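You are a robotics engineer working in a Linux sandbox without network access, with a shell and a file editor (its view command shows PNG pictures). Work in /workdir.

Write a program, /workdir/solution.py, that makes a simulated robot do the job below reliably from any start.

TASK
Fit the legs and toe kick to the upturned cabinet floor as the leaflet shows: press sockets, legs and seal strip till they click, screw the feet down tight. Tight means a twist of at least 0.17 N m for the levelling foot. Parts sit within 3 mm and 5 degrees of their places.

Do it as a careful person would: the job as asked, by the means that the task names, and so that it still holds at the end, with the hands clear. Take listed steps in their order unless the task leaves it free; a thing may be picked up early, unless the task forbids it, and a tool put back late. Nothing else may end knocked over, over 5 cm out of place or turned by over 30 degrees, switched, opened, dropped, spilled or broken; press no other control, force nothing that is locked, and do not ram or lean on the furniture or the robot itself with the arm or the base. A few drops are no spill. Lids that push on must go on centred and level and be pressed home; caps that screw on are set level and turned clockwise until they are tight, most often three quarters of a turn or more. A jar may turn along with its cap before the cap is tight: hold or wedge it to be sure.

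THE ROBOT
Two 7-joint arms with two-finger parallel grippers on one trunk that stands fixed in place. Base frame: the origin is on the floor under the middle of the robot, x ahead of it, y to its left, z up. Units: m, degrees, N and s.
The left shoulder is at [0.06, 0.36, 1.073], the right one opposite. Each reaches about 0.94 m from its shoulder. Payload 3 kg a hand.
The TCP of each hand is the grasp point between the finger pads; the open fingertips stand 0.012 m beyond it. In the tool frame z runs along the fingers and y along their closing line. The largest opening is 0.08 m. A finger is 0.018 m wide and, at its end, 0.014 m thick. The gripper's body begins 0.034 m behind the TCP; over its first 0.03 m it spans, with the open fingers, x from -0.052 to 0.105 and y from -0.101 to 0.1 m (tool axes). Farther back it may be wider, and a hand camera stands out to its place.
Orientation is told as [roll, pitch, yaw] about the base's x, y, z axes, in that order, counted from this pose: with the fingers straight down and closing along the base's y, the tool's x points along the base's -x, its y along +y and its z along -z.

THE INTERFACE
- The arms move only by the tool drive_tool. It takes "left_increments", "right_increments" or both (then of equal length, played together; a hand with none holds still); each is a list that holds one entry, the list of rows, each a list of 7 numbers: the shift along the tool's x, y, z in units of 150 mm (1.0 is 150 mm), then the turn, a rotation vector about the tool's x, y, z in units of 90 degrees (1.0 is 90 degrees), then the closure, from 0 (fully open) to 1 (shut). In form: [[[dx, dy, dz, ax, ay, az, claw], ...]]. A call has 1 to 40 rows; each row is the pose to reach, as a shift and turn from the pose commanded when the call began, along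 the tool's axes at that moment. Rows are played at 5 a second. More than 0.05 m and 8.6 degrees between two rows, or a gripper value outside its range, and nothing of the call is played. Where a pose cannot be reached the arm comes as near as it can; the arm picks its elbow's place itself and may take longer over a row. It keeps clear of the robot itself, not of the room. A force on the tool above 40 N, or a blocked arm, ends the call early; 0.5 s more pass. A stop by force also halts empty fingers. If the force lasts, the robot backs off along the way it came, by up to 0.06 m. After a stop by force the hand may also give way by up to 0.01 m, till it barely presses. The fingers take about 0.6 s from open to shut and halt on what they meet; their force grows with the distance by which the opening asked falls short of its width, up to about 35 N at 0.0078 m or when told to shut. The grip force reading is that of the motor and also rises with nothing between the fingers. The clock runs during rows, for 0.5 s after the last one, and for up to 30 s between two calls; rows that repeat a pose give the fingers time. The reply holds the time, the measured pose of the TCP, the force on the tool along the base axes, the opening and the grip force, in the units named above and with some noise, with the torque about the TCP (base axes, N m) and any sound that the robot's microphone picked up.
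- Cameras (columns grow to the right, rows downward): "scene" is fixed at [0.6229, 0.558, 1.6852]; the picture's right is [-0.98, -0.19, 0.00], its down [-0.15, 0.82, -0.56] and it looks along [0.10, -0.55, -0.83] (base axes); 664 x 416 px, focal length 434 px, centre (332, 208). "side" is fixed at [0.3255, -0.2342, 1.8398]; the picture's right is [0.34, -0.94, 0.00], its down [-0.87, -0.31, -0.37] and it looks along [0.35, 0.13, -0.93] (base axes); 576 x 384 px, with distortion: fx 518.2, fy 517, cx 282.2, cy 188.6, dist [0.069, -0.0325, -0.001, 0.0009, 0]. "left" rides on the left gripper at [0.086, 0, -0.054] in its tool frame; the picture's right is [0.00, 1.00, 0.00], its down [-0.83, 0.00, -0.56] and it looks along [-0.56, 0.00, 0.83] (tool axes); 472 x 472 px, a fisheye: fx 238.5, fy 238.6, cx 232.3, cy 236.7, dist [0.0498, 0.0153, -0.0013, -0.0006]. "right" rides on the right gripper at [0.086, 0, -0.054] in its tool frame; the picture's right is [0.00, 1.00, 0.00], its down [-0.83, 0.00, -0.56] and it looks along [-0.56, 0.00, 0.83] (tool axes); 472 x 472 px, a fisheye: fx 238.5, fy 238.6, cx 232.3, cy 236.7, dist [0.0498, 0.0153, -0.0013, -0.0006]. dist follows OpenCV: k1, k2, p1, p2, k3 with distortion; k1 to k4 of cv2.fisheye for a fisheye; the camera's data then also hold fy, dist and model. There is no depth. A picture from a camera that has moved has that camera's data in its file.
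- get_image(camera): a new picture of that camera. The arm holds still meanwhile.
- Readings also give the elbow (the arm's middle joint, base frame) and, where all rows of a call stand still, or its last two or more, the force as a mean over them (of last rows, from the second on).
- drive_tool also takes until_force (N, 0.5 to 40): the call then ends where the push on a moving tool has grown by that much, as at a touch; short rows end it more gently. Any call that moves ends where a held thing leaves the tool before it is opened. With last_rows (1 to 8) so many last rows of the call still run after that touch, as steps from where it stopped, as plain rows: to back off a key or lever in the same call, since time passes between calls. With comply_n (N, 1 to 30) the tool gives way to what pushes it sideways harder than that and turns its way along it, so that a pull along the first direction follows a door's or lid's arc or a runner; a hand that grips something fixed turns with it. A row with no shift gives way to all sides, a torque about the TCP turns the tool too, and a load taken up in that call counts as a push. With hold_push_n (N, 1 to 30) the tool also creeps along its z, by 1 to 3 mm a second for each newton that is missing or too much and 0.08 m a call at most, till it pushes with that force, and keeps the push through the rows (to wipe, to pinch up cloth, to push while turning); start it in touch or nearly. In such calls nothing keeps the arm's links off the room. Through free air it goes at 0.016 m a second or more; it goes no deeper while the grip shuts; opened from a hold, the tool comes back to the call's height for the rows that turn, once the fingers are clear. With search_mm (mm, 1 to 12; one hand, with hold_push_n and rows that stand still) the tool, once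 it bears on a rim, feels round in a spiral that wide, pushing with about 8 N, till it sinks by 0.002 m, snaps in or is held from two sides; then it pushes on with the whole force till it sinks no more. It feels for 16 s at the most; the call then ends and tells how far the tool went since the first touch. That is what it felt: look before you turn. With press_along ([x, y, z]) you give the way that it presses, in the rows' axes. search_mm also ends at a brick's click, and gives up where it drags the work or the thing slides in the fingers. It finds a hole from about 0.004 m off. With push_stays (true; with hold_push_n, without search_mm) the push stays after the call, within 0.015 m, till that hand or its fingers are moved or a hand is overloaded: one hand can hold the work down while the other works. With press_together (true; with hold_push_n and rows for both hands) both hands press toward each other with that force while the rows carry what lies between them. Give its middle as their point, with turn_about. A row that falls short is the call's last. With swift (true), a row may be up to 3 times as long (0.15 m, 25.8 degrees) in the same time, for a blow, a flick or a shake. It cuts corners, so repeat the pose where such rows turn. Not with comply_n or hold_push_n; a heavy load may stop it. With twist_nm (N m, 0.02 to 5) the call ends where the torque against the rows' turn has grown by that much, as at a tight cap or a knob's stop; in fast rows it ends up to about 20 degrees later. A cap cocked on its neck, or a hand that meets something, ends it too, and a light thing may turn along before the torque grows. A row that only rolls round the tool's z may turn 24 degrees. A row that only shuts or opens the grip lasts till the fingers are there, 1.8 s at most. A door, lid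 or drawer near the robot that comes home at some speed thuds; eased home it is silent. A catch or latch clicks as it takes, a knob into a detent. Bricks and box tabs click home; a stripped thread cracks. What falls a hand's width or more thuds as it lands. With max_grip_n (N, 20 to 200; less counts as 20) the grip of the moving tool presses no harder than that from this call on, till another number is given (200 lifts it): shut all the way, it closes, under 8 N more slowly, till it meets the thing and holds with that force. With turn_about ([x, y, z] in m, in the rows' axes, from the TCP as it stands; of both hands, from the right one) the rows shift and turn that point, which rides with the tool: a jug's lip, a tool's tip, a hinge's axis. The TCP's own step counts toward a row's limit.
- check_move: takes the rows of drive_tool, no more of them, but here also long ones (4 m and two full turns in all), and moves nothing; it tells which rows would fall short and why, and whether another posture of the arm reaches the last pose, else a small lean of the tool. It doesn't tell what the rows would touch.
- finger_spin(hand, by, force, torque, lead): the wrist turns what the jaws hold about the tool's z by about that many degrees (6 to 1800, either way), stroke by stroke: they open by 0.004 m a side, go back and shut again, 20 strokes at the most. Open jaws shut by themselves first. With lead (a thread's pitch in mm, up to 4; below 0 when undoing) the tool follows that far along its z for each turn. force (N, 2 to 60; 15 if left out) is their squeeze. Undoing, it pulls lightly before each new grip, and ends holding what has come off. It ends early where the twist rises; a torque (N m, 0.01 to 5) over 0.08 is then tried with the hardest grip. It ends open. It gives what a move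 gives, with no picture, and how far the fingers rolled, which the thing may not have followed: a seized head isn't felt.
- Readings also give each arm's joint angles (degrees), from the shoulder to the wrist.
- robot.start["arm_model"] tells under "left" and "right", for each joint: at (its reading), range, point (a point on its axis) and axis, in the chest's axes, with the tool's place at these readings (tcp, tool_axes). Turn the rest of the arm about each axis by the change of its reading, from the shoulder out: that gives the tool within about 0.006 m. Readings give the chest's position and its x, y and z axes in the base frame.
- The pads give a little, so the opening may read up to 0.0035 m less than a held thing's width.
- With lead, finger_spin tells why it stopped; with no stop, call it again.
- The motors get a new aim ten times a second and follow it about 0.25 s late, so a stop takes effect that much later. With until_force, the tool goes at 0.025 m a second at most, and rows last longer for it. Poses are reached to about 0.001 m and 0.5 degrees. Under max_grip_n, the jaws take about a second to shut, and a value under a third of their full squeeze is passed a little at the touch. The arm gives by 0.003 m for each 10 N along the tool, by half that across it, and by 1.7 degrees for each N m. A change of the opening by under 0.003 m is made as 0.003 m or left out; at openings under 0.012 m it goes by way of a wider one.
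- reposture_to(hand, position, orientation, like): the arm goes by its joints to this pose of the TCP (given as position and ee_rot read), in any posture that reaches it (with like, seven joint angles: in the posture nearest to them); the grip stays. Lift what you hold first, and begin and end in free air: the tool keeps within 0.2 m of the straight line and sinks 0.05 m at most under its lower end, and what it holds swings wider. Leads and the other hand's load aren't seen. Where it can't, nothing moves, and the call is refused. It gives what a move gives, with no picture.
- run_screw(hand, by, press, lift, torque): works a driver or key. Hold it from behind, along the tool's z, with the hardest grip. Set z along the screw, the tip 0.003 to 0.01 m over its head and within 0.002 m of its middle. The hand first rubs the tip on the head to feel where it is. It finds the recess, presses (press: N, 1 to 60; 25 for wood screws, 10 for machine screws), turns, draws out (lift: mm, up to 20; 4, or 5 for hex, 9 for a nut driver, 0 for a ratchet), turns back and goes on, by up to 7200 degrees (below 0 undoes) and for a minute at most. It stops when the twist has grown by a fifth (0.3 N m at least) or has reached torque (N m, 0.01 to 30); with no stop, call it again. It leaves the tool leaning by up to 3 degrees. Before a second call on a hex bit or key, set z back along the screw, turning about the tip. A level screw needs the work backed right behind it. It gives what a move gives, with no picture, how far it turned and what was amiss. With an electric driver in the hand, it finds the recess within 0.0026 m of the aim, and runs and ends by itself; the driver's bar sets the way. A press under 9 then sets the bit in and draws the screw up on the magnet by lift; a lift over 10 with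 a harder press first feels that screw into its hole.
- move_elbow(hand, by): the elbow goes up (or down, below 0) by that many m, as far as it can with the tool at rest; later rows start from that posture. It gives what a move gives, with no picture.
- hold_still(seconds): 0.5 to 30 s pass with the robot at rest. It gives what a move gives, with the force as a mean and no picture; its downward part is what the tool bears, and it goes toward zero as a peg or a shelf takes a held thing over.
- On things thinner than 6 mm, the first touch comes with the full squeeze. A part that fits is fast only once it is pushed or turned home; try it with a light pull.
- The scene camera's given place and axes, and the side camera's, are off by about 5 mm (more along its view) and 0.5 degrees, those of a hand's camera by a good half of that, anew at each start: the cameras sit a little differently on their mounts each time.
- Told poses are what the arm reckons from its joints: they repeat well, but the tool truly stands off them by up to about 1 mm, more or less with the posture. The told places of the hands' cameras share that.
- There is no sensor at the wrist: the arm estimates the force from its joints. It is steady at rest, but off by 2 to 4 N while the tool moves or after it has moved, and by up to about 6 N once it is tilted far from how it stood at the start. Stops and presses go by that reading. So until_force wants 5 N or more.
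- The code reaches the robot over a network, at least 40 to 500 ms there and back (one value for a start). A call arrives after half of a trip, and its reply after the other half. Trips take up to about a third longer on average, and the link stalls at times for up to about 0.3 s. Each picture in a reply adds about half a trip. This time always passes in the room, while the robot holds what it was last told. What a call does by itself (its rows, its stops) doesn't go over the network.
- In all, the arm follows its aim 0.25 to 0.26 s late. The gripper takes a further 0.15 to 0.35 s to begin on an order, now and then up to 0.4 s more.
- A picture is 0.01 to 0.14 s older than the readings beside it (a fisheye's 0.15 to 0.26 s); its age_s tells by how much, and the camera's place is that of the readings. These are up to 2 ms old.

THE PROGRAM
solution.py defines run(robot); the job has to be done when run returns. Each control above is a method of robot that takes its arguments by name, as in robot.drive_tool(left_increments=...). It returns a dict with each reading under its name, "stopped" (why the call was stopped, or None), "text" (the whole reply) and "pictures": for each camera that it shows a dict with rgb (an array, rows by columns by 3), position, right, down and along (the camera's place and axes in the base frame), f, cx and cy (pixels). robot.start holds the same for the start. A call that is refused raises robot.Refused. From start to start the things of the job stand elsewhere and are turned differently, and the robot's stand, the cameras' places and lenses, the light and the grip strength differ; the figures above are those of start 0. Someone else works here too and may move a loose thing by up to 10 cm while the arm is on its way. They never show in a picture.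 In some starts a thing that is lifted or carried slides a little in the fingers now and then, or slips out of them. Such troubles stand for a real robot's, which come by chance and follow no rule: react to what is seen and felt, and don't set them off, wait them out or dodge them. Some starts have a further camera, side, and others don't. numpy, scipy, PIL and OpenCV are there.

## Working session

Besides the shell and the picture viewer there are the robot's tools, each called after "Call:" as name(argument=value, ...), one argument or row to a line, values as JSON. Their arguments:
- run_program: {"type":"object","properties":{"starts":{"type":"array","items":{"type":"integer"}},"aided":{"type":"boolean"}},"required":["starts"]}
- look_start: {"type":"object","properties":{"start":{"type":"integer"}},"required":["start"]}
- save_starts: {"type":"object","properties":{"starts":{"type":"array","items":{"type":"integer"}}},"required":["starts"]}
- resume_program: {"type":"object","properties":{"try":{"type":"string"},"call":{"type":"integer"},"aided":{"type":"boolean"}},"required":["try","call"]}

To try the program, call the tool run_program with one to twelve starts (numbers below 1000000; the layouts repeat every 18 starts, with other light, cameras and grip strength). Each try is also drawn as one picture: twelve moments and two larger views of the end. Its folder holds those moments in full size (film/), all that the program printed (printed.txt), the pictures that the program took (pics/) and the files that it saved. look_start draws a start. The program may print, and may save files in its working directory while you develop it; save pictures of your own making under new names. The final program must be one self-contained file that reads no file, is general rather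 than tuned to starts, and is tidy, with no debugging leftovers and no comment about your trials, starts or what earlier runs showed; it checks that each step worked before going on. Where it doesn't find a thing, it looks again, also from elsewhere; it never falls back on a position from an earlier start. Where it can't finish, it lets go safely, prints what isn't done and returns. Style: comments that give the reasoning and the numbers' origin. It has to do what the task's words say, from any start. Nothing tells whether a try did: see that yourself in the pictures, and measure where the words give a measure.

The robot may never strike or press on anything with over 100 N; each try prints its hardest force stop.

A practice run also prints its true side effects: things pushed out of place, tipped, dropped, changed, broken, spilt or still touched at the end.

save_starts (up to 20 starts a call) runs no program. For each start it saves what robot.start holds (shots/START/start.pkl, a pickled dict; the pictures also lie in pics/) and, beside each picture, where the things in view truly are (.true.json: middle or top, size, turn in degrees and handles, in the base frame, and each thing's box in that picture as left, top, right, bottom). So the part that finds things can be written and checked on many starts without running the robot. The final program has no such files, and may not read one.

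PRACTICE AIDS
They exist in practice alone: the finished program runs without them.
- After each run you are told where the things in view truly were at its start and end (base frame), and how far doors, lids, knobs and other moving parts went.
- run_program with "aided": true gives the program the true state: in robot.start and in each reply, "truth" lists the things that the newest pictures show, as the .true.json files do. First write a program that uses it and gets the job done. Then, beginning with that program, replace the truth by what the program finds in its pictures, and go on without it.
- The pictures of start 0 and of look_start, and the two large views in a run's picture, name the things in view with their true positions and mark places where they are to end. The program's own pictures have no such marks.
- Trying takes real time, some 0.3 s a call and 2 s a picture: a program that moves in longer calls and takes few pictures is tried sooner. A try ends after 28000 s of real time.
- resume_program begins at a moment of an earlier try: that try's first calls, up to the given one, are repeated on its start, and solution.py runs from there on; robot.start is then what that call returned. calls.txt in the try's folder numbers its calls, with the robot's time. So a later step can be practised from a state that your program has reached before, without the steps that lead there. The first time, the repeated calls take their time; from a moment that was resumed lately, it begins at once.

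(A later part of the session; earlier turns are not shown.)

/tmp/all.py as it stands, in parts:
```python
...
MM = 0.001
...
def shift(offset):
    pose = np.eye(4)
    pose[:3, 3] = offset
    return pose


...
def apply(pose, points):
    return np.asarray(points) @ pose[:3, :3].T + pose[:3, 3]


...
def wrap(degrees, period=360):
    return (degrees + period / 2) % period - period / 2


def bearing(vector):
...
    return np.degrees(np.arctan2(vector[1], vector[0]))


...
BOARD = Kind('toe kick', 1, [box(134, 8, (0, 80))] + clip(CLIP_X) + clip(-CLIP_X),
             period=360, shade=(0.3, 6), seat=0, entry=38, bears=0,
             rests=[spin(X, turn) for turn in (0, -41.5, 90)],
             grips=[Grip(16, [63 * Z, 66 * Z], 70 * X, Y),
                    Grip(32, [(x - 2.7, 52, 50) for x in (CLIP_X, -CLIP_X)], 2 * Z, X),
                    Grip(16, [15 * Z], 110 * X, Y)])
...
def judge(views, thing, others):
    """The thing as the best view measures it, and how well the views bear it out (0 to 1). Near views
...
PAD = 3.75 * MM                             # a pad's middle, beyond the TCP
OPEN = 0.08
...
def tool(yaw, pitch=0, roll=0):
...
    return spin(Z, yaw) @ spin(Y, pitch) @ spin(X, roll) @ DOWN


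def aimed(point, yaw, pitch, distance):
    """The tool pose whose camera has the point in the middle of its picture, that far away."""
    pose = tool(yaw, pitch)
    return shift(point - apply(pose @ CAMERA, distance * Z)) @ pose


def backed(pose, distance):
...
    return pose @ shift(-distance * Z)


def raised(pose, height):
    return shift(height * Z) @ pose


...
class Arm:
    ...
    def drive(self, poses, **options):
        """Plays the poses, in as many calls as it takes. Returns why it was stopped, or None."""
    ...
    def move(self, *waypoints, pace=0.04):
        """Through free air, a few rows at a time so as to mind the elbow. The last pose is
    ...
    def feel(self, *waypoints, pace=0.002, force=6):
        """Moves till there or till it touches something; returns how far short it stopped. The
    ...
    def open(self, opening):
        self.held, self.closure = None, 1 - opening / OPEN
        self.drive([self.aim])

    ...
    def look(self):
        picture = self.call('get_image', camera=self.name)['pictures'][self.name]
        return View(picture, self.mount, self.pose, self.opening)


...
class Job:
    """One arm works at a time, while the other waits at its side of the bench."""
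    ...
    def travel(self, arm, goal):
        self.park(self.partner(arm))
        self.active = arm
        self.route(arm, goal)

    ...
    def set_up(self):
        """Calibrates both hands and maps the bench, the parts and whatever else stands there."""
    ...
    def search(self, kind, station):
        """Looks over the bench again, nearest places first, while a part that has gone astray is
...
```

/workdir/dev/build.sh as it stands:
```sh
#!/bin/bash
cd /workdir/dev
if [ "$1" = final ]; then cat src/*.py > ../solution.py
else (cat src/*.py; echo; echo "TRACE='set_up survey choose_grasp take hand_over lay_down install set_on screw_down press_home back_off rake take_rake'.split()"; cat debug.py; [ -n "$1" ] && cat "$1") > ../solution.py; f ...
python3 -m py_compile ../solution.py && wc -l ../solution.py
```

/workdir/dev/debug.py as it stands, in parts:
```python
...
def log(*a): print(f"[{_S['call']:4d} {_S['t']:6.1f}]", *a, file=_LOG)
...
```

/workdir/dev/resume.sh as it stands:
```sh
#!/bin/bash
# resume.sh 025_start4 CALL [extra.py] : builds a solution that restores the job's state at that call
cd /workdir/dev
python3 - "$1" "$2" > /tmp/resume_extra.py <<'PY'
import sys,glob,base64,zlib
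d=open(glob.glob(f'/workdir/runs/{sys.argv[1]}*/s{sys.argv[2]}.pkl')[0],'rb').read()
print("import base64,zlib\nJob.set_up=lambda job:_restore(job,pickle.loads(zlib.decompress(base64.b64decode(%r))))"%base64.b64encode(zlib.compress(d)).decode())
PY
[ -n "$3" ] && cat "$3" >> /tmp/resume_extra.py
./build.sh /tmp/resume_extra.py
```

```bash
cd /workdir/dev; ./C 045_start64 325 330 | sed "s/ T \[[^]]*\]//" | cut -c1-260; cat tw.py | cut -c1-240; cat st.py | cut -c1-240
```

```text
[ 325 736.7] . l 1 [612. 154.8 806.6] [16.3, -8.4, -50.1] F [0.2, -0.7, 0.8] o 0.0572 0.0 J [ 30 47 -4 88 164 -33 -189] Ey 0.22 sw -3 
[ 326 738.0] . l 3 [600.2 153.5 838. ] [16.9, -9.4, -50.2] F [2.4, 0.4, -0.4] o 0.0572 0.0 J [ 31 41 -4 92 162 -32 -187] Ey 0.23 sw -3 
[ 327 739.2] . l 2 [596.9 153.2 844.1] [16.9, -9.3, -50.2] F [1.2, -0.2, 0.3] o 0.0572 0.1 J [ 31 40 -4 93 162 -33 -187] Ey 0.23 sw -3 
[ 328 745.4] . l reposture_to {'hand': 'left', 'position': [0.5966943586573823, 0.15347192642088883, 1.08], 'orientation': [0, 0, 0], 'like': [0, 10, 0, 115, 0, 55, 0]} [ 596.2 153.3 1079.9] [0.0, 0.1, 0.0] F [0.8, 1.0, 0.5] T [-0
[ 328 745.4] ADVANCE leg 3
[ 328 745.4] > choose_grasp list function 3
[ 328 745.4] < choose_grasp Grasp(left leg90@[656.9 165. 736.6] g1 [636.62 159.55 740.35] lean [0. 0.] yaw 15.0 cost 12) 4.1s 
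[ 328 745.4] > take Grasp(left leg90@[656.9 165. 736.6] g1 [636.62 159.55 740.35] lean [0. 0.] yaw 15.0 cost 12)
[ 329 752.1] . l 6 [ 611.5 155.8 1009.8] [0.3, 0.0, 5.4] F [0.6, -0.1, 0.1] o 0.0462 0.0 J [ 21 10 0 114 0 55 26] Ey 0.31 sw 0 
[ 330 754.3] . l 6 [627. 157.8 906. ] [-0.2, 0.1, 11.1] F [1.7, 1.1, 1.2] o 0.0462 0.1 J [ 20 21 -1 116 1 43 30] Ey 0.29 sw 0 
from lib import *
KN={k.name:k for k in KINDS}
def unth(t,held=False):
    if not t: return None
    k=KN[t[0]]
    return k.at(t[1],k.grips[min(t[2],len(k.grips)-1)] if len(t)>2 else None)
def load_world(d):
    w=pickle.load(open(d+'/world.pkl','rb'))
    b=Bench.__new__(Bench); b.panel=w['panel']; b.height=b.panel[2,3]-0.018; b.low,b.high=w['low'],w['high']
    W=World(b,Thing(LEAFLET,w['leaflet'])); W.clutter=w['clutter']; W.loose=[unth(t) for t in w['loose']]
    return W
def vload(d,n):
    r=pickle.load(open(f'{d}/v{n:03d}.pkl','rb')); v=View(r['pic'],r['mount'],r['pose'],r['opening']); v.r=r
    mk=lambda L:[unth(t) for t in L or []]
    v.loose,v.fitted=mk(r['loose']),mk(r['fitted']); v.held=r['held'] and unth(r['held'],True).at(r['pose']@r['held'][1])
    return v
def plot_world(W,out='/workdir/v/a.png'):
    im=np.full((620,1250,3),255,np.uint8)
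    f=lambda p:(int((0.65-p[1])*1000),int((1.08-p[0])*1000))
    c=W.cloud(); c=c[np.argsort(c[:,2])]
    for p in c: cv2.circle(im,f(p),2,tuple(int(x) for x in cv2.applyColorMap(np.uint8([[min(255,max(0,(p[2]-0.72)*2500))]]),cv2.COLORMAP_JET)[0,0]),-1)
    for p in W.clutter: cv2.circle(im,f(p),1,(0,0,0),-1)
    cv2.rectangle(im,f(W.bench.low),f(W.bench.high),(0,0,0)); cv2.imwrite(out,im)
from tw import *
class FakeRobot:
    Refused=RuntimeError
    def __init__(s):
        s.start={'chest position':[0,0,1.0731]}
        for n in ('left','right'): s.start.update({n+'_position':np.array([0.6,0.56 if n=='left' else -0.43,1.02]),n+'_ee_rot':[0,0,0],n+'_opening':0.08})
def load_job(run,call):
    d=pickle.load(open(glob.glob(f'../runs/{run}*/s{call}.pkl')[0],'rb')); job=Job(FakeRobot())
    th=unth
    b=Bench.__new__(Bench); vars(b).update(d['bench']); w=job.world=World(b,Thing(LEAFLET,d['leaflet']))
    w.clutter=d['clutter']; w.loose=[th(t) for t in d['loose']]; w.fitted={(KN[k],st):KN[k].at(p) for (k,st),p in d['fitted'].items()}
    w.done={(KN[k],st) for k,st in d['done']}
    for a,e in zip(job.arms,d['arms']):
        vars(a).update(e); a.held=th(e['held'],True)
        a.readings[a.name+'_position']=place(a.aim)+a.drift; a.readings[a.name+'_ee_rot']=Rotation.from_matrix(a.aim[:3,:3]@DOWN[:3,:3]).as_euler('xyz',degrees=True); a.readings[a.name+'_opening']=a.pinch if a.held else (1-a.closure)*OPEN
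    job.active=getattr(job,d['active']); return job
def pp(T):
    l,y=lean_and_yaw(T); return f"{place(T)*1000} lean {l[:2]} yaw {y:.1f}"
```

```bash
cd /workdir/dev; ls ../runs/045_start56/s*.pkl | sed 's/.*\/s//; s/.pkl//' | sort -n | tr '\n' ' '; cat > clip1.py <<'E'


def _work(job):
    job.set_up(); w = job.world; arm = job.right
    job.search(BOARD, None)
    b = [t for t in w.loose if t.kind is BOARD][0]
    c = min((apply(b.pose, np.array([x, 38, 50]) * MM) for x in (95, -95)), key=lambda p: p[0])
    log('clip at', c * 1000, b.pose.round(2))
    for yaw, pitch, d in ((-95, -20, 0.13), (-95, -35, 0.13), (0, 0, 0.14)):
        try:
            job.travel(arm, aimed(c, yaw, pitch, d)); arm.look()
        except Trouble as e: log('T', e)
    for depth in (0, 4, 8, 12, 16, -3):
        arm.closure = 1 - 0.056 / OPEN
        c = min((apply(b.pose, np.array([x, 38, 50]) * MM) for x in (95, -95)), key=lambda p: p[0])
        pose = shift(c + (14 - depth) * MM * Z + PAD * Z) @ tool(wrap(bearing(b.pose[:3, 0]), 180) - 90)
        job.travel(arm, backed(pose, 0.06)); v = arm.look()
        b.pose = judge([v], b, [])[0].pose
        c = min((apply(b.pose, np.array([x, 38, 50]) * MM) for x in (95, -95)), key=lambda p: p[0])
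        pose = shift(c + (14 - depth) * MM * Z + PAD * Z) @ tool(wrap(bearing(b.pose[:3, 0]), 180) - 90)
        arm.move(backed(pose, 0.04)); arm.feel(pose, pace=0.005, force=7)
        arm.closure = 1; arm.drive([arm.aim] * 2, max_grip_n=200); arm.drive([arm.aim] * 2)
        log('DEPTH', depth, 'opening', arm.opening, 'clip', c * 1000); arm.look()
        if arm.opening > 0.02:
            arm.move(raised(arm.aim, 0.02), pace=0.01); arm.look(); log('LIFTED opening', arm.opening, [(t['centre'], t['tilt']) for t in _S['truth'] if 'kick' in t['name']])
            arm.feel(pose, force=5)
        arm.open(0.056); arm.move(backed(arm.aim, 0.06))
Job.work = _work
E
./resume.sh 045_start56 444 clip1.py 2>&1 | tail -1
```

```text
73 82 91 105 114 126 135 145 155 163 186 198 209 230 240 250 270 280 292 315 325 335 338 423 445 466 488 500 2245 ../solution.py
```

```bash
cd /workdir/dev; ./resume.sh 045_start56 445 clip1.py 2>&1 | tail -1
```

```text
2247 ../solution.py
```

Call:
resume_program(
  try="045_start56",
  call=445,
  aided=true,
)

```text
start 56: the program ran to its end; ended at 970 s after 47 calls; force stops 1, the hardest at 40 N; side effects: cl strip on the floor; picture: runs/046_start56/film.png
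truly, at the start (base frame, m): toe kick board middle [0.835, -0.404, 0.76], turned -2.0 degrees; leg socket middle [0.575, 0.106, 0.74], turned 58.0 degrees; leg socket middle [0.715, 0.319, 0.74], turned 19.0 degrees; leg socket middle [0.637, 0.349, 0.74], turned 171.0 degrees; leg socket middle [0.686, 0.203, 0.74], turned 111.0 degrees; cabinet leg middle [0.69, 0.129, 0.736], turned 2.0 degrees; cabinet leg middle [0.606, 0.26, 0.736], turned -91.0 degrees; cabinet leg middle [0.805, 0.243, 0.736], turned 19.0 degrees; cabinet leg middle [0.876, 0.356, 0.736], turned -41.0 degrees; levelling foot middle [0.611, -0.287, 0.736], turned 30.0 degrees; levelling foot middle [0.721, -0.287, 0.736], turned -70.0 degrees; levelling foot middle [0.628, -0.394, 0.736], turned -101.0 degrees; levelling foot middle [0.827, -0.31, 0.736], turned 26.0 degrees; floor seal strip middle [0.715, -0.488, 0.73], turned 3.0 degrees; cabinet floor panel middle [0.688, -0.085, 0.729], turned -90.0 degrees; door plank middle [0.655, 0.428, 0.732], turned 0.0 degrees
truly, at the end (base frame, m): toe kick board middle [0.834, -0.486, 0.753], turned -6.0 degrees; leg socket middle [0.772, 0.01, 0.748], turned 90.0 degrees; leg socket middle [0.642, 0.01, 0.748], turned 0.0 degrees; leg socket middle [0.642, -0.18, 0.748], turned 90.0 degrees; leg socket middle [0.772, -0.18, 0.748], turned 90.0 degrees; cabinet leg middle [0.642, 0.01, 0.783], turned 75.0 degrees; cabinet leg middle [0.772, 0.01, 0.783], turned 45.0 degrees; cabinet leg middle [0.772, -0.18, 0.783], turned 61.0 degrees; cabinet leg middle [0.642, -0.18, 0.783], turned 60.0 degrees; levelling foot middle [0.611, -0.287, 0.736], turned 30.0 degrees; levelling foot middle [0.721, -0.287, 0.736], turned -70.0 degrees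; levelling foot middle [0.628, -0.394, 0.736], turned -101.0 degrees; levelling foot middle [0.827, -0.31, 0.736], turned 26.0 degrees; floor seal strip middle [0.515, -0.541, 0.009], turned -5.0 degrees; door plank middle [0.655, 0.578, 0.732], turned 0.0 degrees; door plank middle [0.655, 0.503, 0.732], turned 0.0 degrees
Not done: toe kick, foot, foot, foot, foot, seal strip.
n.py", line 2095, in run
    job.work()
    ~~~~~~~~^^
  File "solution.py", line 2244, in _work
    arm.move(raised(arm.aim, 0.02), pace=0.01); arm.look(); log('LIFTED opening', arm.opening, [(t['centre'], t['tilt']) for t in _S['truth'] if 'kick' in t['name']])
    ~~~~~~~~^^^^^^^^^^^^^^^^^^^^^^^^^^^^^^^^^^
  File "solution.py", line 1088, in move
    raise Trouble(f'the {self.name} arm did not get there ({stopped or "out of reach"})')
<run_path>.Trouble: the right arm did not get there (stopped in row 4 (right hand): the held thing left the tool; the commanded pose is now the measured one)
```

```bash
cd /workdir/dev; grep "DEPTH\|LIFTED\|clip at\| T the\| T no\|look\|max_grip\|Trouble\|Error" ../runs/046*/log.txt | sed "s/ J \[.*sw -*[0-9]*//; s/ T \[[^]]*\]//; s/'stops so far': '[^']*'//" | cut -c1-200 | head -60
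```

```text
[ 449  883.7]   look 72 right 
[ 451  886.0]   look 73 right 
[ 455  891.0]   look 74 right 
[ 455  891.0] clip at [ 735.72 -486.5   766.4 ] [[ 1.    0.   -0.1   0.84]
[ 461  929.8]   look 75 right 
[ 464  932.8]   look 76 right 
[ 469  939.2]   look 77 right 
[ 473  944.6]   look 78 right 
[ 476  949.9]     . r 2 {'max_grip_n': 200} [ 738.6 -487.4  793.5] [0.1, -0.2, -95.7] F [3.3, -0.6, 15.4] o 0.0122 37.5 {} 
[ 477  950.9] DEPTH 0 opening 0.0122 clip [ 735.8  -487.06  766.4 ]
[ 478  950.9]   look 79 right 
[ 483  956.9]   look 80 right 
[ 486  962.4]     . r 2 {'max_grip_n': 200} [ 736.4 -486.9  781.1] [0.1, -0.2, -95.8] F [0.2, -0.3, 3.4] o 0.0386 37.5 {} 
[ 487  963.4] DEPTH 4 opening 0.0386 clip [ 736.08 -486.96  766.4 ]
[ 488  963.4]   look 81 right 
    arm.move(raised(arm.aim, 0.02), pace=0.01); arm.look(); log('LIFTED opening', arm.opening, [(t['centre'], t['tilt']) for t in _S['truth'] if 'kick' in t['name']])
    raise Trouble(f'the {self.name} arm did not get there ({stopped or "out of reach"})')
<run_path>.Trouble: the right arm did not get there (stopped in row 4 (right hand): the held thing left the tool; the commanded pose is now the measured one)
```

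```bash
cd /workdir/dev; ls; wc -l src/*; cat build.sh; cat clip1.py
```

```text
B
C
L
T
base0.py
base1.py
bench.py
build.sh
cal.py
cal005.pkl
cal017.pkl
cam0.py
cases.pkl
clip1.py
corr0_l.npy
corr0_r.npy
debug.py
drop.py
e1.py
e10.py
e11.py
e12.py
e13.py
e2.py
e3.py
e4.py
e5.py
e6.py
e7.py
e8.py
e9.py
far.py
geo.py
held_try.py
kin.py
lib.py
mont.py
probe.py
resume.sh
src
src_044
st.py
sub.py
t1.py
t10.py
t11.py
t12.py
t13.py
t14.py
t15.py
t16.py
t17.py
t18.py
t19.py
t2.py
t20.py
t21.py
t22.py
t23.py
t24.py
t25.py
t26.py
t27.py
t28.py
t29.py
t3.py
t30.py
t31.py
t32.py
t33.py
t34.py
t35.py
t36.py
t37.py
t4.py
t40.py
t41.py
t42.py
t43.py
t44.py
t45.py
t46.py
t47.py
t48.py
t49.py
t5.py
t50.py
t51.py
t52.py
t53.py
t54.py
t55.py
t56.py
t57.py
t58.py
t6.py
t7.py
t8.py
t9.py
t_a.py
tp.py
tq.py
tw.py
undefined.py
    11 src/00_header.py
   212 src/10_geometry.py
   118 src/20_parts.py
   264 src/30_vision.py
   287 src/35_search.py
   235 src/40_arm.py
   396 src/50_world.py
   574 src/60_job.py
  2097 total
#!/bin/bash
cd /workdir/dev
if [ "$1" = final ]; then cat src/*.py > ../solution.py
else (cat src/*.py; echo; echo "TRACE='set_up survey choose_grasp take hand_over lay_down install set_on screw_down press_home back_off rake take_rake'.split()"; cat debug.py; [ -n "$1" ] && cat "$1") > ../solution.py; fi
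python3 -m py_compile ../solution.py && wc -l ../solution.py


def _work(job):
    job.set_up(); w = job.world; arm = job.right
    job.search(BOARD, None)
    b = [t for t in w.loose if t.kind is BOARD][0]
    c = min((apply(b.pose, np.array([x, 38, 50]) * MM) for x in (95, -95)), key=lambda p: p[0])
    log('clip at', c * 1000, b.pose.round(2))
    for yaw, pitch, d in ((-95, -20, 0.13), (-95, -35, 0.13), (0, 0, 0.14)):
        try:
            job.travel(arm, aimed(c, yaw, pitch, d)); arm.look()
        except Trouble as e: log('T', e)
    for depth in (0, 4, 8, 12, 16, -3):
        arm.closure = 1 - 0.056 / OPEN
        c = min((apply(b.pose, np.array([x, 38, 50]) * MM) for x in (95, -95)), key=lambda p: p[0])
        pose = shift(c + (14 - depth) * MM * Z + PAD * Z) @ tool(wrap(bearing(b.pose[:3, 0]), 180) - 90)
        job.travel(arm, backed(pose, 0.06)); v = arm.look()
        b.pose = judge([v], b, [])[0].pose
        c = min((apply(b.pose, np.array([x, 38, 50]) * MM) for x in (95, -95)), key=lambda p: p[0])
        pose = shift(c + (14 - depth) * MM * Z + PAD * Z) @ tool(wrap(bearing(b.pose[:3, 0]), 180) - 90)
        arm.move(backed(pose, 0.04)); arm.feel(pose, pace=0.005, force=7)
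        arm.closure = 1; arm.drive([arm.aim] * 2, max_grip_n=200); arm.drive([arm.aim] * 2)
        log('DEPTH', depth, 'opening', arm.opening, 'clip', c * 1000); arm.look()
        if arm.opening > 0.02:
            arm.move(raised(arm.aim, 0.02), pace=0.01); arm.look(); log('LIFTED opening', arm.opening, [(t['centre'], t['tilt']) for t in _S['truth'] if 'kick' in t['name']])
            arm.feel(pose, force=5)
        arm.open(0.056); arm.move(backed(arm.aim, 0.06))
Job.work = _work
```

```bash
cd /workdir/dev; cat src/00_header* src/10_geometry* src/20_parts*
```

```text
"""Fits sockets, legs, toe kick, feet and seal strip to the upturned cabinet floor, in the leaflet's order.

Only the hands' cameras are used. They are calibrated on the panel's peg holes, the parts are found by
colour, and their poses are measured by fitting the outlines of simple models to the edges in the pictures.

The job goes on in small steps, each chosen from what is then held and known: take a part, hand it over or
lay it down to get a better hold, rake it in if it lies out of reach, fit it. Every step is checked: a part
is looked at before it is gripped and again in the jaws, a push fit has to click, the toe kick has to sink
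to the panel, and a foot has to hold against the twist and be seen on its seat. A step that fails raises
Trouble; the hands then back off, what has gone astray is looked for, and the next step is chosen anew.
"""
import contextlib
import copy
import dataclasses
import functools
import itertools

import cv2
import numpy as np
from scipy.ndimage import maximum_filter1d, uniform_filter
from scipy.optimize import differential_evolution, least_squares
from scipy.spatial import ConvexHull, cKDTree
from scipy.spatial.transform import Rotation

# ---------------------------------------------------------------------------------------------
# Geometry. A pose is a 4 x 4 matrix; lengths are in metres and angles in degrees.
# ---------------------------------------------------------------------------------------------
MM = 0.001
X, Y, Z = np.eye(3)


def shift(offset):
    pose = np.eye(4)
    pose[:3, 3] = offset
    return pose


def spin(axis, degrees, about=(0, 0, 0)):
    """A turn round an axis through a point."""
    pose = np.eye(4)
    pose[:3, :3] = cv2.Rodrigues(np.radians(degrees) * np.asarray(axis, float))[0]
    pose[:3, 3] = about - pose[:3, :3] @ about
    return pose


def inverse(pose):
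    return np.linalg.inv(pose)


def apply(pose, points):
    return np.asarray(points) @ pose[:3, :3].T + pose[:3, 3]


def place(pose):
    return pose[:3, 3].copy()


def norm(vectors):
    return np.linalg.norm(vectors, axis=-1)


def unit(vectors):
    return vectors / (norm(vectors)[..., None] + 1e-12)


def wrap(degrees, period=360):
    return (degrees + period / 2) % period - period / 2


def bearing(vector):
    """Its direction as seen from above."""
    return np.degrees(np.arctan2(vector[1], vector[0]))


def angle(a, b):
    return np.degrees(np.arccos(np.clip(unit(a) @ unit(b), -1, 1)))


def rotation_vector(pose):
    return Rotation.from_matrix(pose[:3, :3]).as_rotvec(degrees=True)


def swing(a, b, about=(0, 0, 0)):
    """The shortest turn that takes direction a to direction b."""
    return spin(unit(np.cross(a, b)), angle(a, b), about)


def nudge(step, about=(0, 0, 0)):
    """Six numbers, a shift and a rotation vector, as a pose."""
    return shift(step[:3]) @ spin(step[3:], 1, about)


def apart(a, b):
    """How far two poses are from each other, in metres and in degrees."""
    return norm(place(a) - place(b)), norm(rotation_vector(inverse(a) @ b))


class Solid:
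    """The convex hull of some points (mm). Every shape is made of a few of these."""

    def __init__(self, points):
        points = np.asarray(points, float) * MM
        hull = ConvexHull(points)
        self.corners, self.centre = points[hull.vertices], points[hull.vertices].mean(0)
        self.facets, self.facet_planes = points[hull.simplices], hull.equations
        planes = np.unique(hull.equations.round(7), axis=0)
        self.normals, self.offsets = planes[:, :3], -planes[:, 3]
        self.neighbours, self.radius = hull.neighbors, norm(self.corners - self.centre).max()

    def may_hide(self, eye, other):
        """A quick test: do the balls round the two overlap, as seen from the eye?"""
        a, b = self.centre - eye, other.centre - eye
        far_a, far_b = (a @ a) ** 0.5, (b @ b) ** 0.5
        between = a / far_a - b / far_b
        return (between @ between) ** 0.5 < 1.5 * (self.radius / far_a + other.radius / far_b)

    def gap(self, points):
        """Distance from the outside, a little too small off the edges; below 0 inside."""
        return (points @ self.normals.T - self.offsets).max(-1)

    def entry(self, eye, points, grow):
        """Where each ray from the eye (or its own eye) enters; 1 is at its point, a miss infinite."""
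        slope = (points - eye) @ self.normals.T + 1e-12
        reach = (self.offsets + grow - eye @ self.normals.T) / slope
        enter = np.where(slope < 0, reach, 0).max(-1)
        leave = np.where(slope > 0, reach, np.inf).min(-1)
        return np.where(enter < leave, enter, np.inf)

    def rim(self, eye, spacing):
        """Points on the edges between facets seen and unseen, and the way out at each."""
        seen = self.facet_planes @ np.r_[eye, 1] > 0
        facet, opposite = np.nonzero(seen[:, None] & ~seen[self.neighbours])
        start = self.facets[facet, (opposite + 1) % 3]
        run = self.facets[facet, (opposite + 2) % 3] - start
        ends = np.cumsum(norm(run))
        marks = np.arange(spacing / 2, norm(run).sum(), spacing)
        edge = np.searchsorted(ends, marks)
        points = start[edge] + run[edge] * (1 - (ends[edge] - marks) / norm(run)[edge])[:, None]
        out = unit(np.cross(points - eye, run[edge]))
        return points, out * np.sign(((points - self.centre) * out).sum(1))[:, None]

    @functools.cache
    def skin(self, spacing):
        """Points all over the surface, about one to a cube of that size, and the corners."""
        points = []
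        for facet in self.facets:
            count = int(2 * norm(facet - facet[[1, 2, 0]]).max() / spacing) + 1
            i, j = np.triu_indices(count + 1)
            points.append(np.c_[i, j - i, count - j] / count @ facet)
        points = np.concatenate(points)
        outer_first = points[np.argsort(-norm(points - self.centre))]
        _, first = np.unique((outer_first / spacing).round(), axis=0, return_index=True)
        return outer_first[first]


def box(x, y, z, chamfer=0):
    """Each of x, y and z is a range, or the half width of a centred one."""
    ranges = np.array([r if np.ndim(r) else (-r, r) for r in (x, y, z)], float)
    inner = ranges + [chamfer, -chamfer]
    return Solid([corner for axis in np.eye(3, dtype=bool)
                  for corner in itertools.product(*np.where(axis[:, None], ranges, inner))])


def lathe(*profile, x=0, y=0, sides=36):
    """A body of revolution about z, from (radius, height) pairs."""
    turn = np.arange(sides) * 2 * np.pi / sides
    return Solid([(x + r * np.cos(t), y + r * np.sin(t), z) for r, z in profile for t in turn])


class Thing:
    """Solids at a pose. A part also has its Kind and, in the jaws, the Grip by which it is held."""

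    def __init__(self, solids, pose, kind=None, grip=None):
        self.solids, self.pose, self.kind, self.grip = solids, pose, kind, grip
        self.corners = np.concatenate([solid.corners for solid in solids])
        self.local_centre = (self.corners.min(0) + self.corners.max(0)) / 2
        self.radius = norm(self.corners - self.local_centre).max()

    @property
    def centre(self):
        return apply(self.pose, self.local_centre)

    def at(self, pose):
        twin = copy.copy(self)
        twin.pose = pose
        return twin

    def heights(self):
        """Of its lowest and its highest point."""
        z = apply(self.pose, self.corners)[:, 2]
        return z.min(), z.max()

    def gap(self, points, within):
        """The least distance to any of the points, or `within` if that is less."""
        near = apply(inverse(self.pose), points[norm(points - self.centre) < self.radius + within])
        return min(solid.gap(near).min(initial=within) for solid in self.solids)

    def entry(self, eye, points, grow=0.0):
        back = inverse(self.pose)
        eye, points = apply(back, eye), apply(back, points)
        return np.min([solid.entry(eye, points, grow) for solid in self.solids], axis=0)

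    def outline(self, eye, spacing):
        """Points on the silhouette as seen from the eye, and the way out at each."""
        eye = apply(inverse(self.pose), eye)
        rims = []
        for solid in self.solids:
            points, out = solid.rim(eye, spacing)
            free = np.ones(len(points), bool)
            for other in self.solids:
                if other is not solid and other.may_hide(eye, solid):
                    free &= np.isinf(other.entry(eye, points + 0.2 * MM * out, 0))
            rims.append((points[free], out[free]))
        points, out = (np.concatenate(column) for column in zip(*rims))
        return apply(self.pose, points), out @ self.pose[:3, :3].T

    def skin(self, spacing):
        return apply(self.pose, np.concatenate([solid.skin(spacing) for solid in self.solids]))

    def core(self):
        """Points well inside the main solid."""
        main = self.solids[0]
        return apply(self.pose, 0.7 * main.skin(6 * MM) + 0.3 * main.centre)


# ---------------------------------------------------------------------------------------------
# The parts, the cabinet floor and the hand. All sizes (mm) are measured from close pictures.
# A part's frame has its origin at the middle of its underside, as it stands when fitted.
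# ---------------------------------------------------------------------------------------------
@dataclasses.dataclass(eq=False)
class Grip:
    """A way for the jaws to hold a part."""
    width: float        # between the jaws
    handles: list       # places for the pads' middle
    run: np.ndarray     # how far from there they may be, either way, if need be
    across: np.ndarray  # the line along which the jaws close
    step: int = 360     # all this repeats after such a turn about z; 15 stands for a round place


@dataclasses.dataclass(eq=False)
class Kind:
    name: str
    count: int
    solids: list        # the main one comes first
    period: int         # it fits the same after this turn about z; 0: after any turn
    shade: tuple        # least and most brightness, as a share of the bench's
    seat: float         # height of its origin over the panel once fitted
    entry: float        # how far above that it first meets what takes it
    bears: float        # and how far above that it rests till it is pressed or screwed home
    rests: list         # the turns from upright in which it lies still on a flat top, upright first
    grips: list         # the one by which it is fitted comes first
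    delivered: int = 0  # the rest in which it is laid out

    def at(self, pose, grip=None):
        return Thing(self.solids, pose, self, grip or self.grips[0])

    def resting(self, rest, spot, yaw=0):
        """The part lying so, with its middle over a spot of the ground."""
        thing = self.at(spin(Z, yaw) @ rest)
        return thing.at(shift(spot - thing.centre * [1, 1, 0] - thing.heights()[0] * Z) @ thing.pose)


PEGS = list(itertools.product((-16, 16), repeat=2))     # under a socket's plate
CLIP_X, CLIP_Y = 95, 38                                 # the clips' middles, along the toe kick and off it


def clip(x):
    """One of the toe kick's C-shaped clips, with its stem and its plate."""
    ring = [Solid([(x + r * np.cos(t), CLIP_Y + r * np.sin(t), z) for r in (16.8, 19.7)
                   for t in np.radians([start, start + 19]) for z in (44, 56)])
            for start in range(47, 313, 19)]
    return ring + [box((x - 6, x + 6), (8, 20), (44, 56)), box((x - 19, x + 19), (8, 10), (36, 63))]


# The slanting rests follow from the sizes: plate and collar, stem and disc, edge and clips.
SOCKET = Kind('socket', 4, [box(25.5, 25.5, (10.5, 17.7), 1.4), lathe((20.4, 15), (20.4, 40))]
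              + [lathe((3.3, 0), (4.3, 2), (4.3, 11), x=x, y=y, sides=8) for x, y in PEGS],
              period=90, shade=(0, 1.0), seat=-10, entry=10, bears=2,
              rests=[spin(Y, turn) for turn in (0, 102, 180)],
              grips=[Grip(40.5, [30 * Z], 8 * Z, Y, 15), Grip(51, [12 * Z, (-14, 0, 13)], 8 * X, Y, 90)])
# A lying leg is taken near its plain end, which leaves room for the other hand; one that lies
# crosswise at the edge of the arm's reach, from end to end.
LEG = Kind('leg', 4, [lathe((14.4, 0), (16.1, 1.7), (16.1, 58.8), (13.4, 62.2)),
                      lathe((10.7, 61), (10.7, 73), (9.7, 74))],
           period=0, shade=(0.5, 5), seat=8, entry=22, bears=2.5,
           rests=[spin(Y, turn) for turn in (0, 90)], delivered=1,
           grips=[Grip(32, [49 * Z], 10 * Z, Y, 15), Grip(32, [16 * Z], 25 * Z, Y, 10),
                  Grip(74, [37 * Z], 0 * Z, Z)])
# A foot is held by the rim of its disc, by its stem, or from end to end.
FOOT = Kind('foot', 4, [lathe((25.2, 19), (25.4, 30.6), (24.8, 32)),
                        lathe((14.7, 0), (15.6, 0.9), (15.6, 20))],
            period=0, shade=(0, 1.3), seat=70, entry=12, bears=9,
            rests=[spin(Y, turn) for turn in (0, 62, 90, 180)],
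            grips=[Grip(50, [26 * Z], 4 * Z, Y, 15), Grip(31, [6 * Z], 3 * Z, Y, 15),
                   Grip(32, [(12, 0, 16)], 4 * X, Z, 90)])
# The toe kick is held by its top edge, by a clip, or by its bottom edge.
BOARD = Kind('toe kick', 1, [box(134, 8, (0, 80))] + clip(CLIP_X) + clip(-CLIP_X),
             period=360, shade=(0.3, 6), seat=0, entry=38, bears=0,
             rests=[spin(X, turn) for turn in (0, -41.5, 90)],
             grips=[Grip(16, [63 * Z, 66 * Z], 70 * X, Y),
                    Grip(32, [(x - 2.7, 52, 50) for x in (CLIP_X, -CLIP_X)], 2 * Z, X),
                    Grip(16, [15 * Z], 110 * X, Y)])
# The strip is taken off its middle: the camera then sees an end, and so any slide.
STRIP = Kind('seal strip', 1, [box(134, 10.3, (0, 13)), box(134, 1.5, (12, 21))],
             period=180, shade=(0.3, 4), seat=70.3, entry=10.5, bears=2,
             rests=[spin(X, turn) for turn in (0, 90)],
             grips=[Grip(20.5, [(40, 0, 9), (-40, 0, 9)], 80 * X, Y),
                    Grip(21, [(40, 0, 10.5), (-40, 0, 10.5)], 80 * X, Z)])
KINDS = [SOCKET, LEG, BOARD, FOOT, STRIP]       # in the leaflet's order
# The far stations come first, so that a leaning hand never has to reach over a taller part.
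STEPS = [(kind, station) for kind in KINDS for station in (range(4) if kind.count > 1 else [None])]

# The panel's frame: origin at the middle of its top, x away from its front edge. A station is the
# place for a socket, with its leg and foot. Four blocks on the bench hold the panel's corners.
PANEL = [box(125, 134, (-18, 0))]
STATIONS = np.array([(86, 95, 0), (86, -95, 0), (-44, 95, 0), (-44, -95, 0)]) * MM
HOLES = np.array([station + np.array([x, y, 0]) * MM for station in STATIONS for x, y in PEGS])
HOLE = [lathe((4.7, -0.1), (4.7, 0), sides=24)]
CORNER_BLOCKS = [box(sorted((85 * x, 140 * x)), sorted((95 * y, 149 * y)), (-18, -3))
                 for x in (1, -1) for y in (1, -1)]

# The leaflet's stand is a wedge; its origin is at the middle of its front edge.
LEAFLET = [Solid([(x, y, z) for x, z in ((0, 0), (193, 0), (193, 265)) for y in (-210, 210)])]


@functools.cache
def hand_solids(opening):
    """The hand in the tool frame at an opening in whole mm, from the gripper's data and pictures of
    it. The first five solids, fingers and body, are those that its own camera sees."""
    half = opening / 2
    solids = []
    for side in (1, -1):
        solids.append(box(9, sorted((side * half, side * (half + 14))), (-5, 12.5)))
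        solids.append(Solid([(x, side * (half + y), z) for x in (-11, 11)
                             for y, z in ((0, -5), (14, -5), (27, -20), (27, -34), (0, -34))]))
    body = Solid([(side * x, y, z) for side in (1, -1) for y in (-102, 102)
                  for x, z in ((21, -34), (33, -100))])
    plug, camera, stay = (box((-52, -25), 17, (-80, -45)), box((74, 108), 16, (-85, -48)),
                          box((30, 80), 10, (-100, -70)))
    wrist, knob = lathe((48, -260), (48, -100), sides=16), box(95, 28, (-150, -115))
    return solids + [body, plug, camera, stay, wrist, knob]
```

```bash
cd /workdir/dev; cat src/40_arm* 
```

```text
# ---------------------------------------------------------------------------------------------
# Moving an arm.
# ---------------------------------------------------------------------------------------------
class Trouble(Exception):
    """A step went wrong in a way that a new look and another attempt may mend."""


DOWN = np.diag([-1.0, 1.0, -1.0, 1.0])      # the tool with its fingers straight down
FINGERTIP = 12 * MM                         # beyond the TCP
PAD = 3.75 * MM                             # a pad's middle, beyond the TCP
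OPEN = 0.08
FULL_STRETCH = 0.716                        # shoulder to wrist; a straight arm has 0.719


def tool(yaw, pitch=0, roll=0):
    """The tool's orientation from the angles that the robot tells."""
    return spin(Z, yaw) @ spin(Y, pitch) @ spin(X, roll) @ DOWN


def aimed(point, yaw, pitch, distance):
    """The tool pose whose camera has the point in the middle of its picture, that far away."""
    pose = tool(yaw, pitch)
    return shift(point - apply(pose @ CAMERA, distance * Z)) @ pose


def backed(pose, distance):
    """The tool's pose drawn back along its fingers."""
    return pose @ shift(-distance * Z)


def raised(pose, height):
    return shift(height * Z) @ pose


def lean_and_yaw(pose):
    """The tool's orientation as a turn about the vertical and then a lean (rotation vector)."""
    lean = swing(-Z, pose[:3, 2])
    return rotation_vector(lean), bearing(lean[:3, :3].T @ -pose[:3, 0])


class Arm:
    """One arm with its hand and camera. Both arms share the robot's newest readings."""

    def __init__(self, robot, readings, name):
        self.robot, self.readings, self.name = robot, readings, name
        self.side = 1 if name == 'left' else -1
        self.shoulder = np.array(readings['chest position']) + [0.06, 0.36 * self.side, 0]
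        self.mount = np.zeros(6)        # where its camera truly sits, from the told pose
        self.drift = np.zeros(3)        # where this arm reads a point, from where the right one does
        self.held = None                # the part in the fingers, posed in the tool frame
        self.pinch = 0.0                # the opening at which it was gripped
        self.heard = ''                 # the sounds since this was last cleared
        self.snags = []                 # poses at which something went wrong
        self.aim, self.closure = self.pose, 1 - min(self.opening / OPEN, 1)     # as last commanded

    def call(self, control, **arguments):
        try:
            reply = getattr(self.robot, control)(**arguments)
        except self.robot.Refused as refusal:
            raise Trouble(f'the robot refused: {refusal}') from refusal
        self.readings.update(reply)
        self.heard += ' ' + str(reply.get('heard', ''))
        return reply

    def reading(self, name):
        return self.readings[f'{self.name}_{name}']

    @property
    def pose(self):
        return shift(self.reading('position') - self.drift) @ tool(*self.reading('ee_rot')[::-1])

    @property
    def opening(self):
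        return self.reading('opening')

    @property
    def load(self):
        """The held part where it is in the room."""
        return self.held.at(self.pose @ self.held.pose)

    def mid_yaw(self, point):
        """The yaw at which the last joint is in the middle of its range of 164 degrees each way."""
        return bearing(point - self.shoulder) - 45 * self.side

    def wrist(self, pose):
        """From shoulder to wrist, along the fingers and across them. By the arm's model the wrist
        is 0.207 m behind the TCP and 0.088 m aside."""
        fingers, line = pose[:3, 2], place(backed(pose, 0.207)) - self.shoulder
        return np.array([line @ fingers, norm(np.cross(line, fingers)) - 0.088])

    def stretch(self, pose):
        return norm(self.wrist(pose))

    def bend(self, pose):
        """Joint 6 with the elbow up; its stop is at -33 degrees. The upper arm is 0.327 m long,
        the forearm 0.393 m and cranked by 12 degrees."""
        stretch = self.stretch(pose)
        slant = np.arccos(min((stretch ** 2 + 0.393 ** 2 - 0.327 ** 2) / (2 * 0.393 * stretch), 1))
        return bearing(self.wrist(pose)) - np.degrees(slant) - 12

    def strain(self, pose):
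        """0 for an easy pose, more toward the arm's limits or near a snag, infinite beyond. Some 10
        degrees are kept from the stops of the last two joints."""
        stretch = self.stretch(pose)
        if stretch > FULL_STRETCH or pose[1, 3] * self.side < -0.32:     # the other arm rests there
            return np.inf
        twist = abs(wrap(lean_and_yaw(pose)[1] - self.mid_yaw(place(pose))))
        if twist > 152 or self.bend(pose) < -25:
            return np.inf
        snagged = sum(ramp(norm(np.divide(apart(pose, snag), (0.05, 30))), 1, 0) for snag in self.snags)
        return (25 * ramp(stretch, 0.68, FULL_STRETCH) ** 2 + 10 * ramp(twist, 110, 152) + twist / 60
                + 20 * snagged)

    def within_reach(self, pose, stretch):
        """The pose, drawn toward the shoulder till the arm is stretched no more than that."""
        while self.stretch(pose) > stretch:
            pose = shift(MM * unit(self.shoulder - place(pose)) * [1, 1, 0]) @ pose
        return pose

    def path(self, waypoints, pace=0.04, start=None):
        """Poses a row apart, at four fifths of the 0.05 m and 8.6 degrees that a row may have. The yaw
        always goes the way round that the last joint allows."""
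        poses = []
        for a, b in itertools.pairwise([self.aim if start is None else start, *waypoints]):
            ends = []
            for pose in (a, b):
                lean, yaw = lean_and_yaw(pose)
                mid = self.mid_yaw(place(pose))
                ends.append(np.r_[place(pose), lean, mid + wrap(yaw - mid)])
            change = ends[1] - ends[0]
            turn = np.hypot(norm(change[3:6]), change[6])
            # Downward it goes at half the pace: whatever is met there cannot give way.
            count = int(max(norm(change[:3]) / pace, -change[2] / 0.02, turn / 6.8)) + 1
            for row in np.linspace(*ends, count + 1)[1:]:
                poses.append(nudge(row[:6]) @ tool(row[6]))
        return poses

    def drive(self, poses, **options):
        """Plays the poses, in as many calls as it takes. Returns why it was stopped, or None."""
        while poses:
            steps = [inverse(self.aim) @ pose for pose in poses[:40]]
            turns = [rotation_vector(step) for step in steps]
            # A rotation vector would flip at 180 degrees, so a call ends before that.
            count = next((i for i, turn in enumerate(turns) if norm(turn) > 165), len(steps))
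            rows = [[*(place(step) / 0.15).tolist(), *(turn / 90).tolist(), float(self.closure)]
                    for step, turn in zip(steps[:count], turns)]
            reply = self.call('drive_tool', **{self.name + '_increments': [rows]}, **options)
            # Rows count from the commanded pose. The arm lands some 0.4 mm off it at random, so
            # it is tracked, and taken from the readings where the robot has changed it.
            goal, poses = poses[count - 1], poses[count:]
            error = inverse(goal) @ self.pose
            if reply['stopped'] or 'hold_push_n' in options or norm(place(error)) > 2 * MM:
                self.aim = self.pose
            else:
                self.aim = goal @ nudge(0.3 * np.r_[place(error), rotation_vector(error)])
            if self.held and (self.opening < self.pinch / 3 or 'left the tool' in str(reply['stopped'])):
                name, self.held = self.held.kind.name, None
                raise Trouble(f'the {name} slipped out of the {self.name} hand')
            if reply['stopped']:
                return reply['stopped']
        return None

    def raise_elbow(self):
        """Left to itself the elbow wanders sideways, and the right one has a wall beside it.
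        Joints 2 and 3 tell how far the arm's plane leans from the upright."""
        second, third = np.sin(np.radians(self.reading('joint angles')[1:3]))
        if abs(second * third) > np.sin(np.radians(15)):
            self.call('move_elbow', hand=self.name, by=0.3)

    def right_wrist(self):
        """A hand that has leant far out can come back with its wrist turned over, and rows then run
        it into the stops. It is set right by the joints, high over the bench, to a posture with the
        elbow up and the fingers down."""
        joints = self.reading('joint angles')
        if abs(joints[4]) > 140 or joints[5] < -30:
            position = place(self.within_reach(raised(self.pose, 1.08 - self.pose[2, 3]), 0.55))
            self.call('reposture_to', hand=self.name, position=position.tolist(), orientation=[0, 0, 0],
                      like=[0, 10, 0, 115, 0, 55, 0])
            self.aim = self.pose

    def move(self, *waypoints, pace=0.04):
        """Through free air, a few rows at a time so as to mind the elbow. The last pose is
        repeated, so that the arm stands still for a picture."""
        goal = waypoints[-1]
        poses, stopped = self.path(waypoints, pace) + [goal], None
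        while poses and not stopped:
            self.raise_elbow()
            count = 6 if len(poses) > 8 else 8
            stopped, poses = self.drive(poses[:count]), poses[count:]
        if not stopped and 2 * MM < apart(self.pose, goal)[0] < 0.03:      # what was left of a push
            stopped = self.drive(self.path([goal]) + [goal])
        distance, turn = apart(self.pose, goal)
        if stopped or distance > 5 * MM or turn > 4:
            raise Trouble(f'the {self.name} arm did not get there ({stopped or "out of reach"})')

    def feel(self, *waypoints, pace=0.002, force=6):
        """Moves till there or till it touches something; returns how far short it stopped. The
        estimated force is off by up to 4 N and can jump in free air too, so a touch takes 5 N or
        more and counts only once a new go gets no farther."""
        short = np.inf
        while True:
            stopped = self.drive(self.path(waypoints, pace), until_force=force)
            waypoints, before = waypoints[-1:], short
            short = apart(self.pose, waypoints[0])[0]
            if not stopped or short < 1.5 * MM or short > before - 1.5 * MM:
                return short

    def downward(self):
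        """The way to aim for a straight push down. A loaded arm gives so that its hand would skid
        outward; aiming a fifth toward the shoulder cancels that."""
        return unit(0.2 * unit((self.shoulder - place(self.aim)) * [1, 1, 0]) - Z)

    def press(self, poses, force, **options):
        """Plays the poses while pushing down. The push stays on afterward."""
        along = (self.downward() @ self.aim[:3, :3]).tolist()
        return self.drive(poses, hold_push_n=force, press_along=along, **options)

    def open(self, opening):
        self.held, self.closure = None, 1 - opening / OPEN
        self.drive([self.aim])

    def grip(self, held, force=200, square=True):
        """Shuts the jaws on a part. The pads give, so the opening reads up to 3.5 mm too little."""
        self.closure = 1
        self.drive([self.aim] * 2, max_grip_n=force)
        excess = self.opening / MM - held.grip.width
        if self.opening < 5 * MM or (square and not -4 < excess < 2.5):
            raise Trouble(f'the {self.name} hand did not get hold of the {held.kind.name}')
        self.held, self.pinch = held, self.opening

    def look(self):
        picture = self.call('get_image', camera=self.name)['pictures'][self.name]
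        return View(picture, self.mount, self.pose, self.opening)
```

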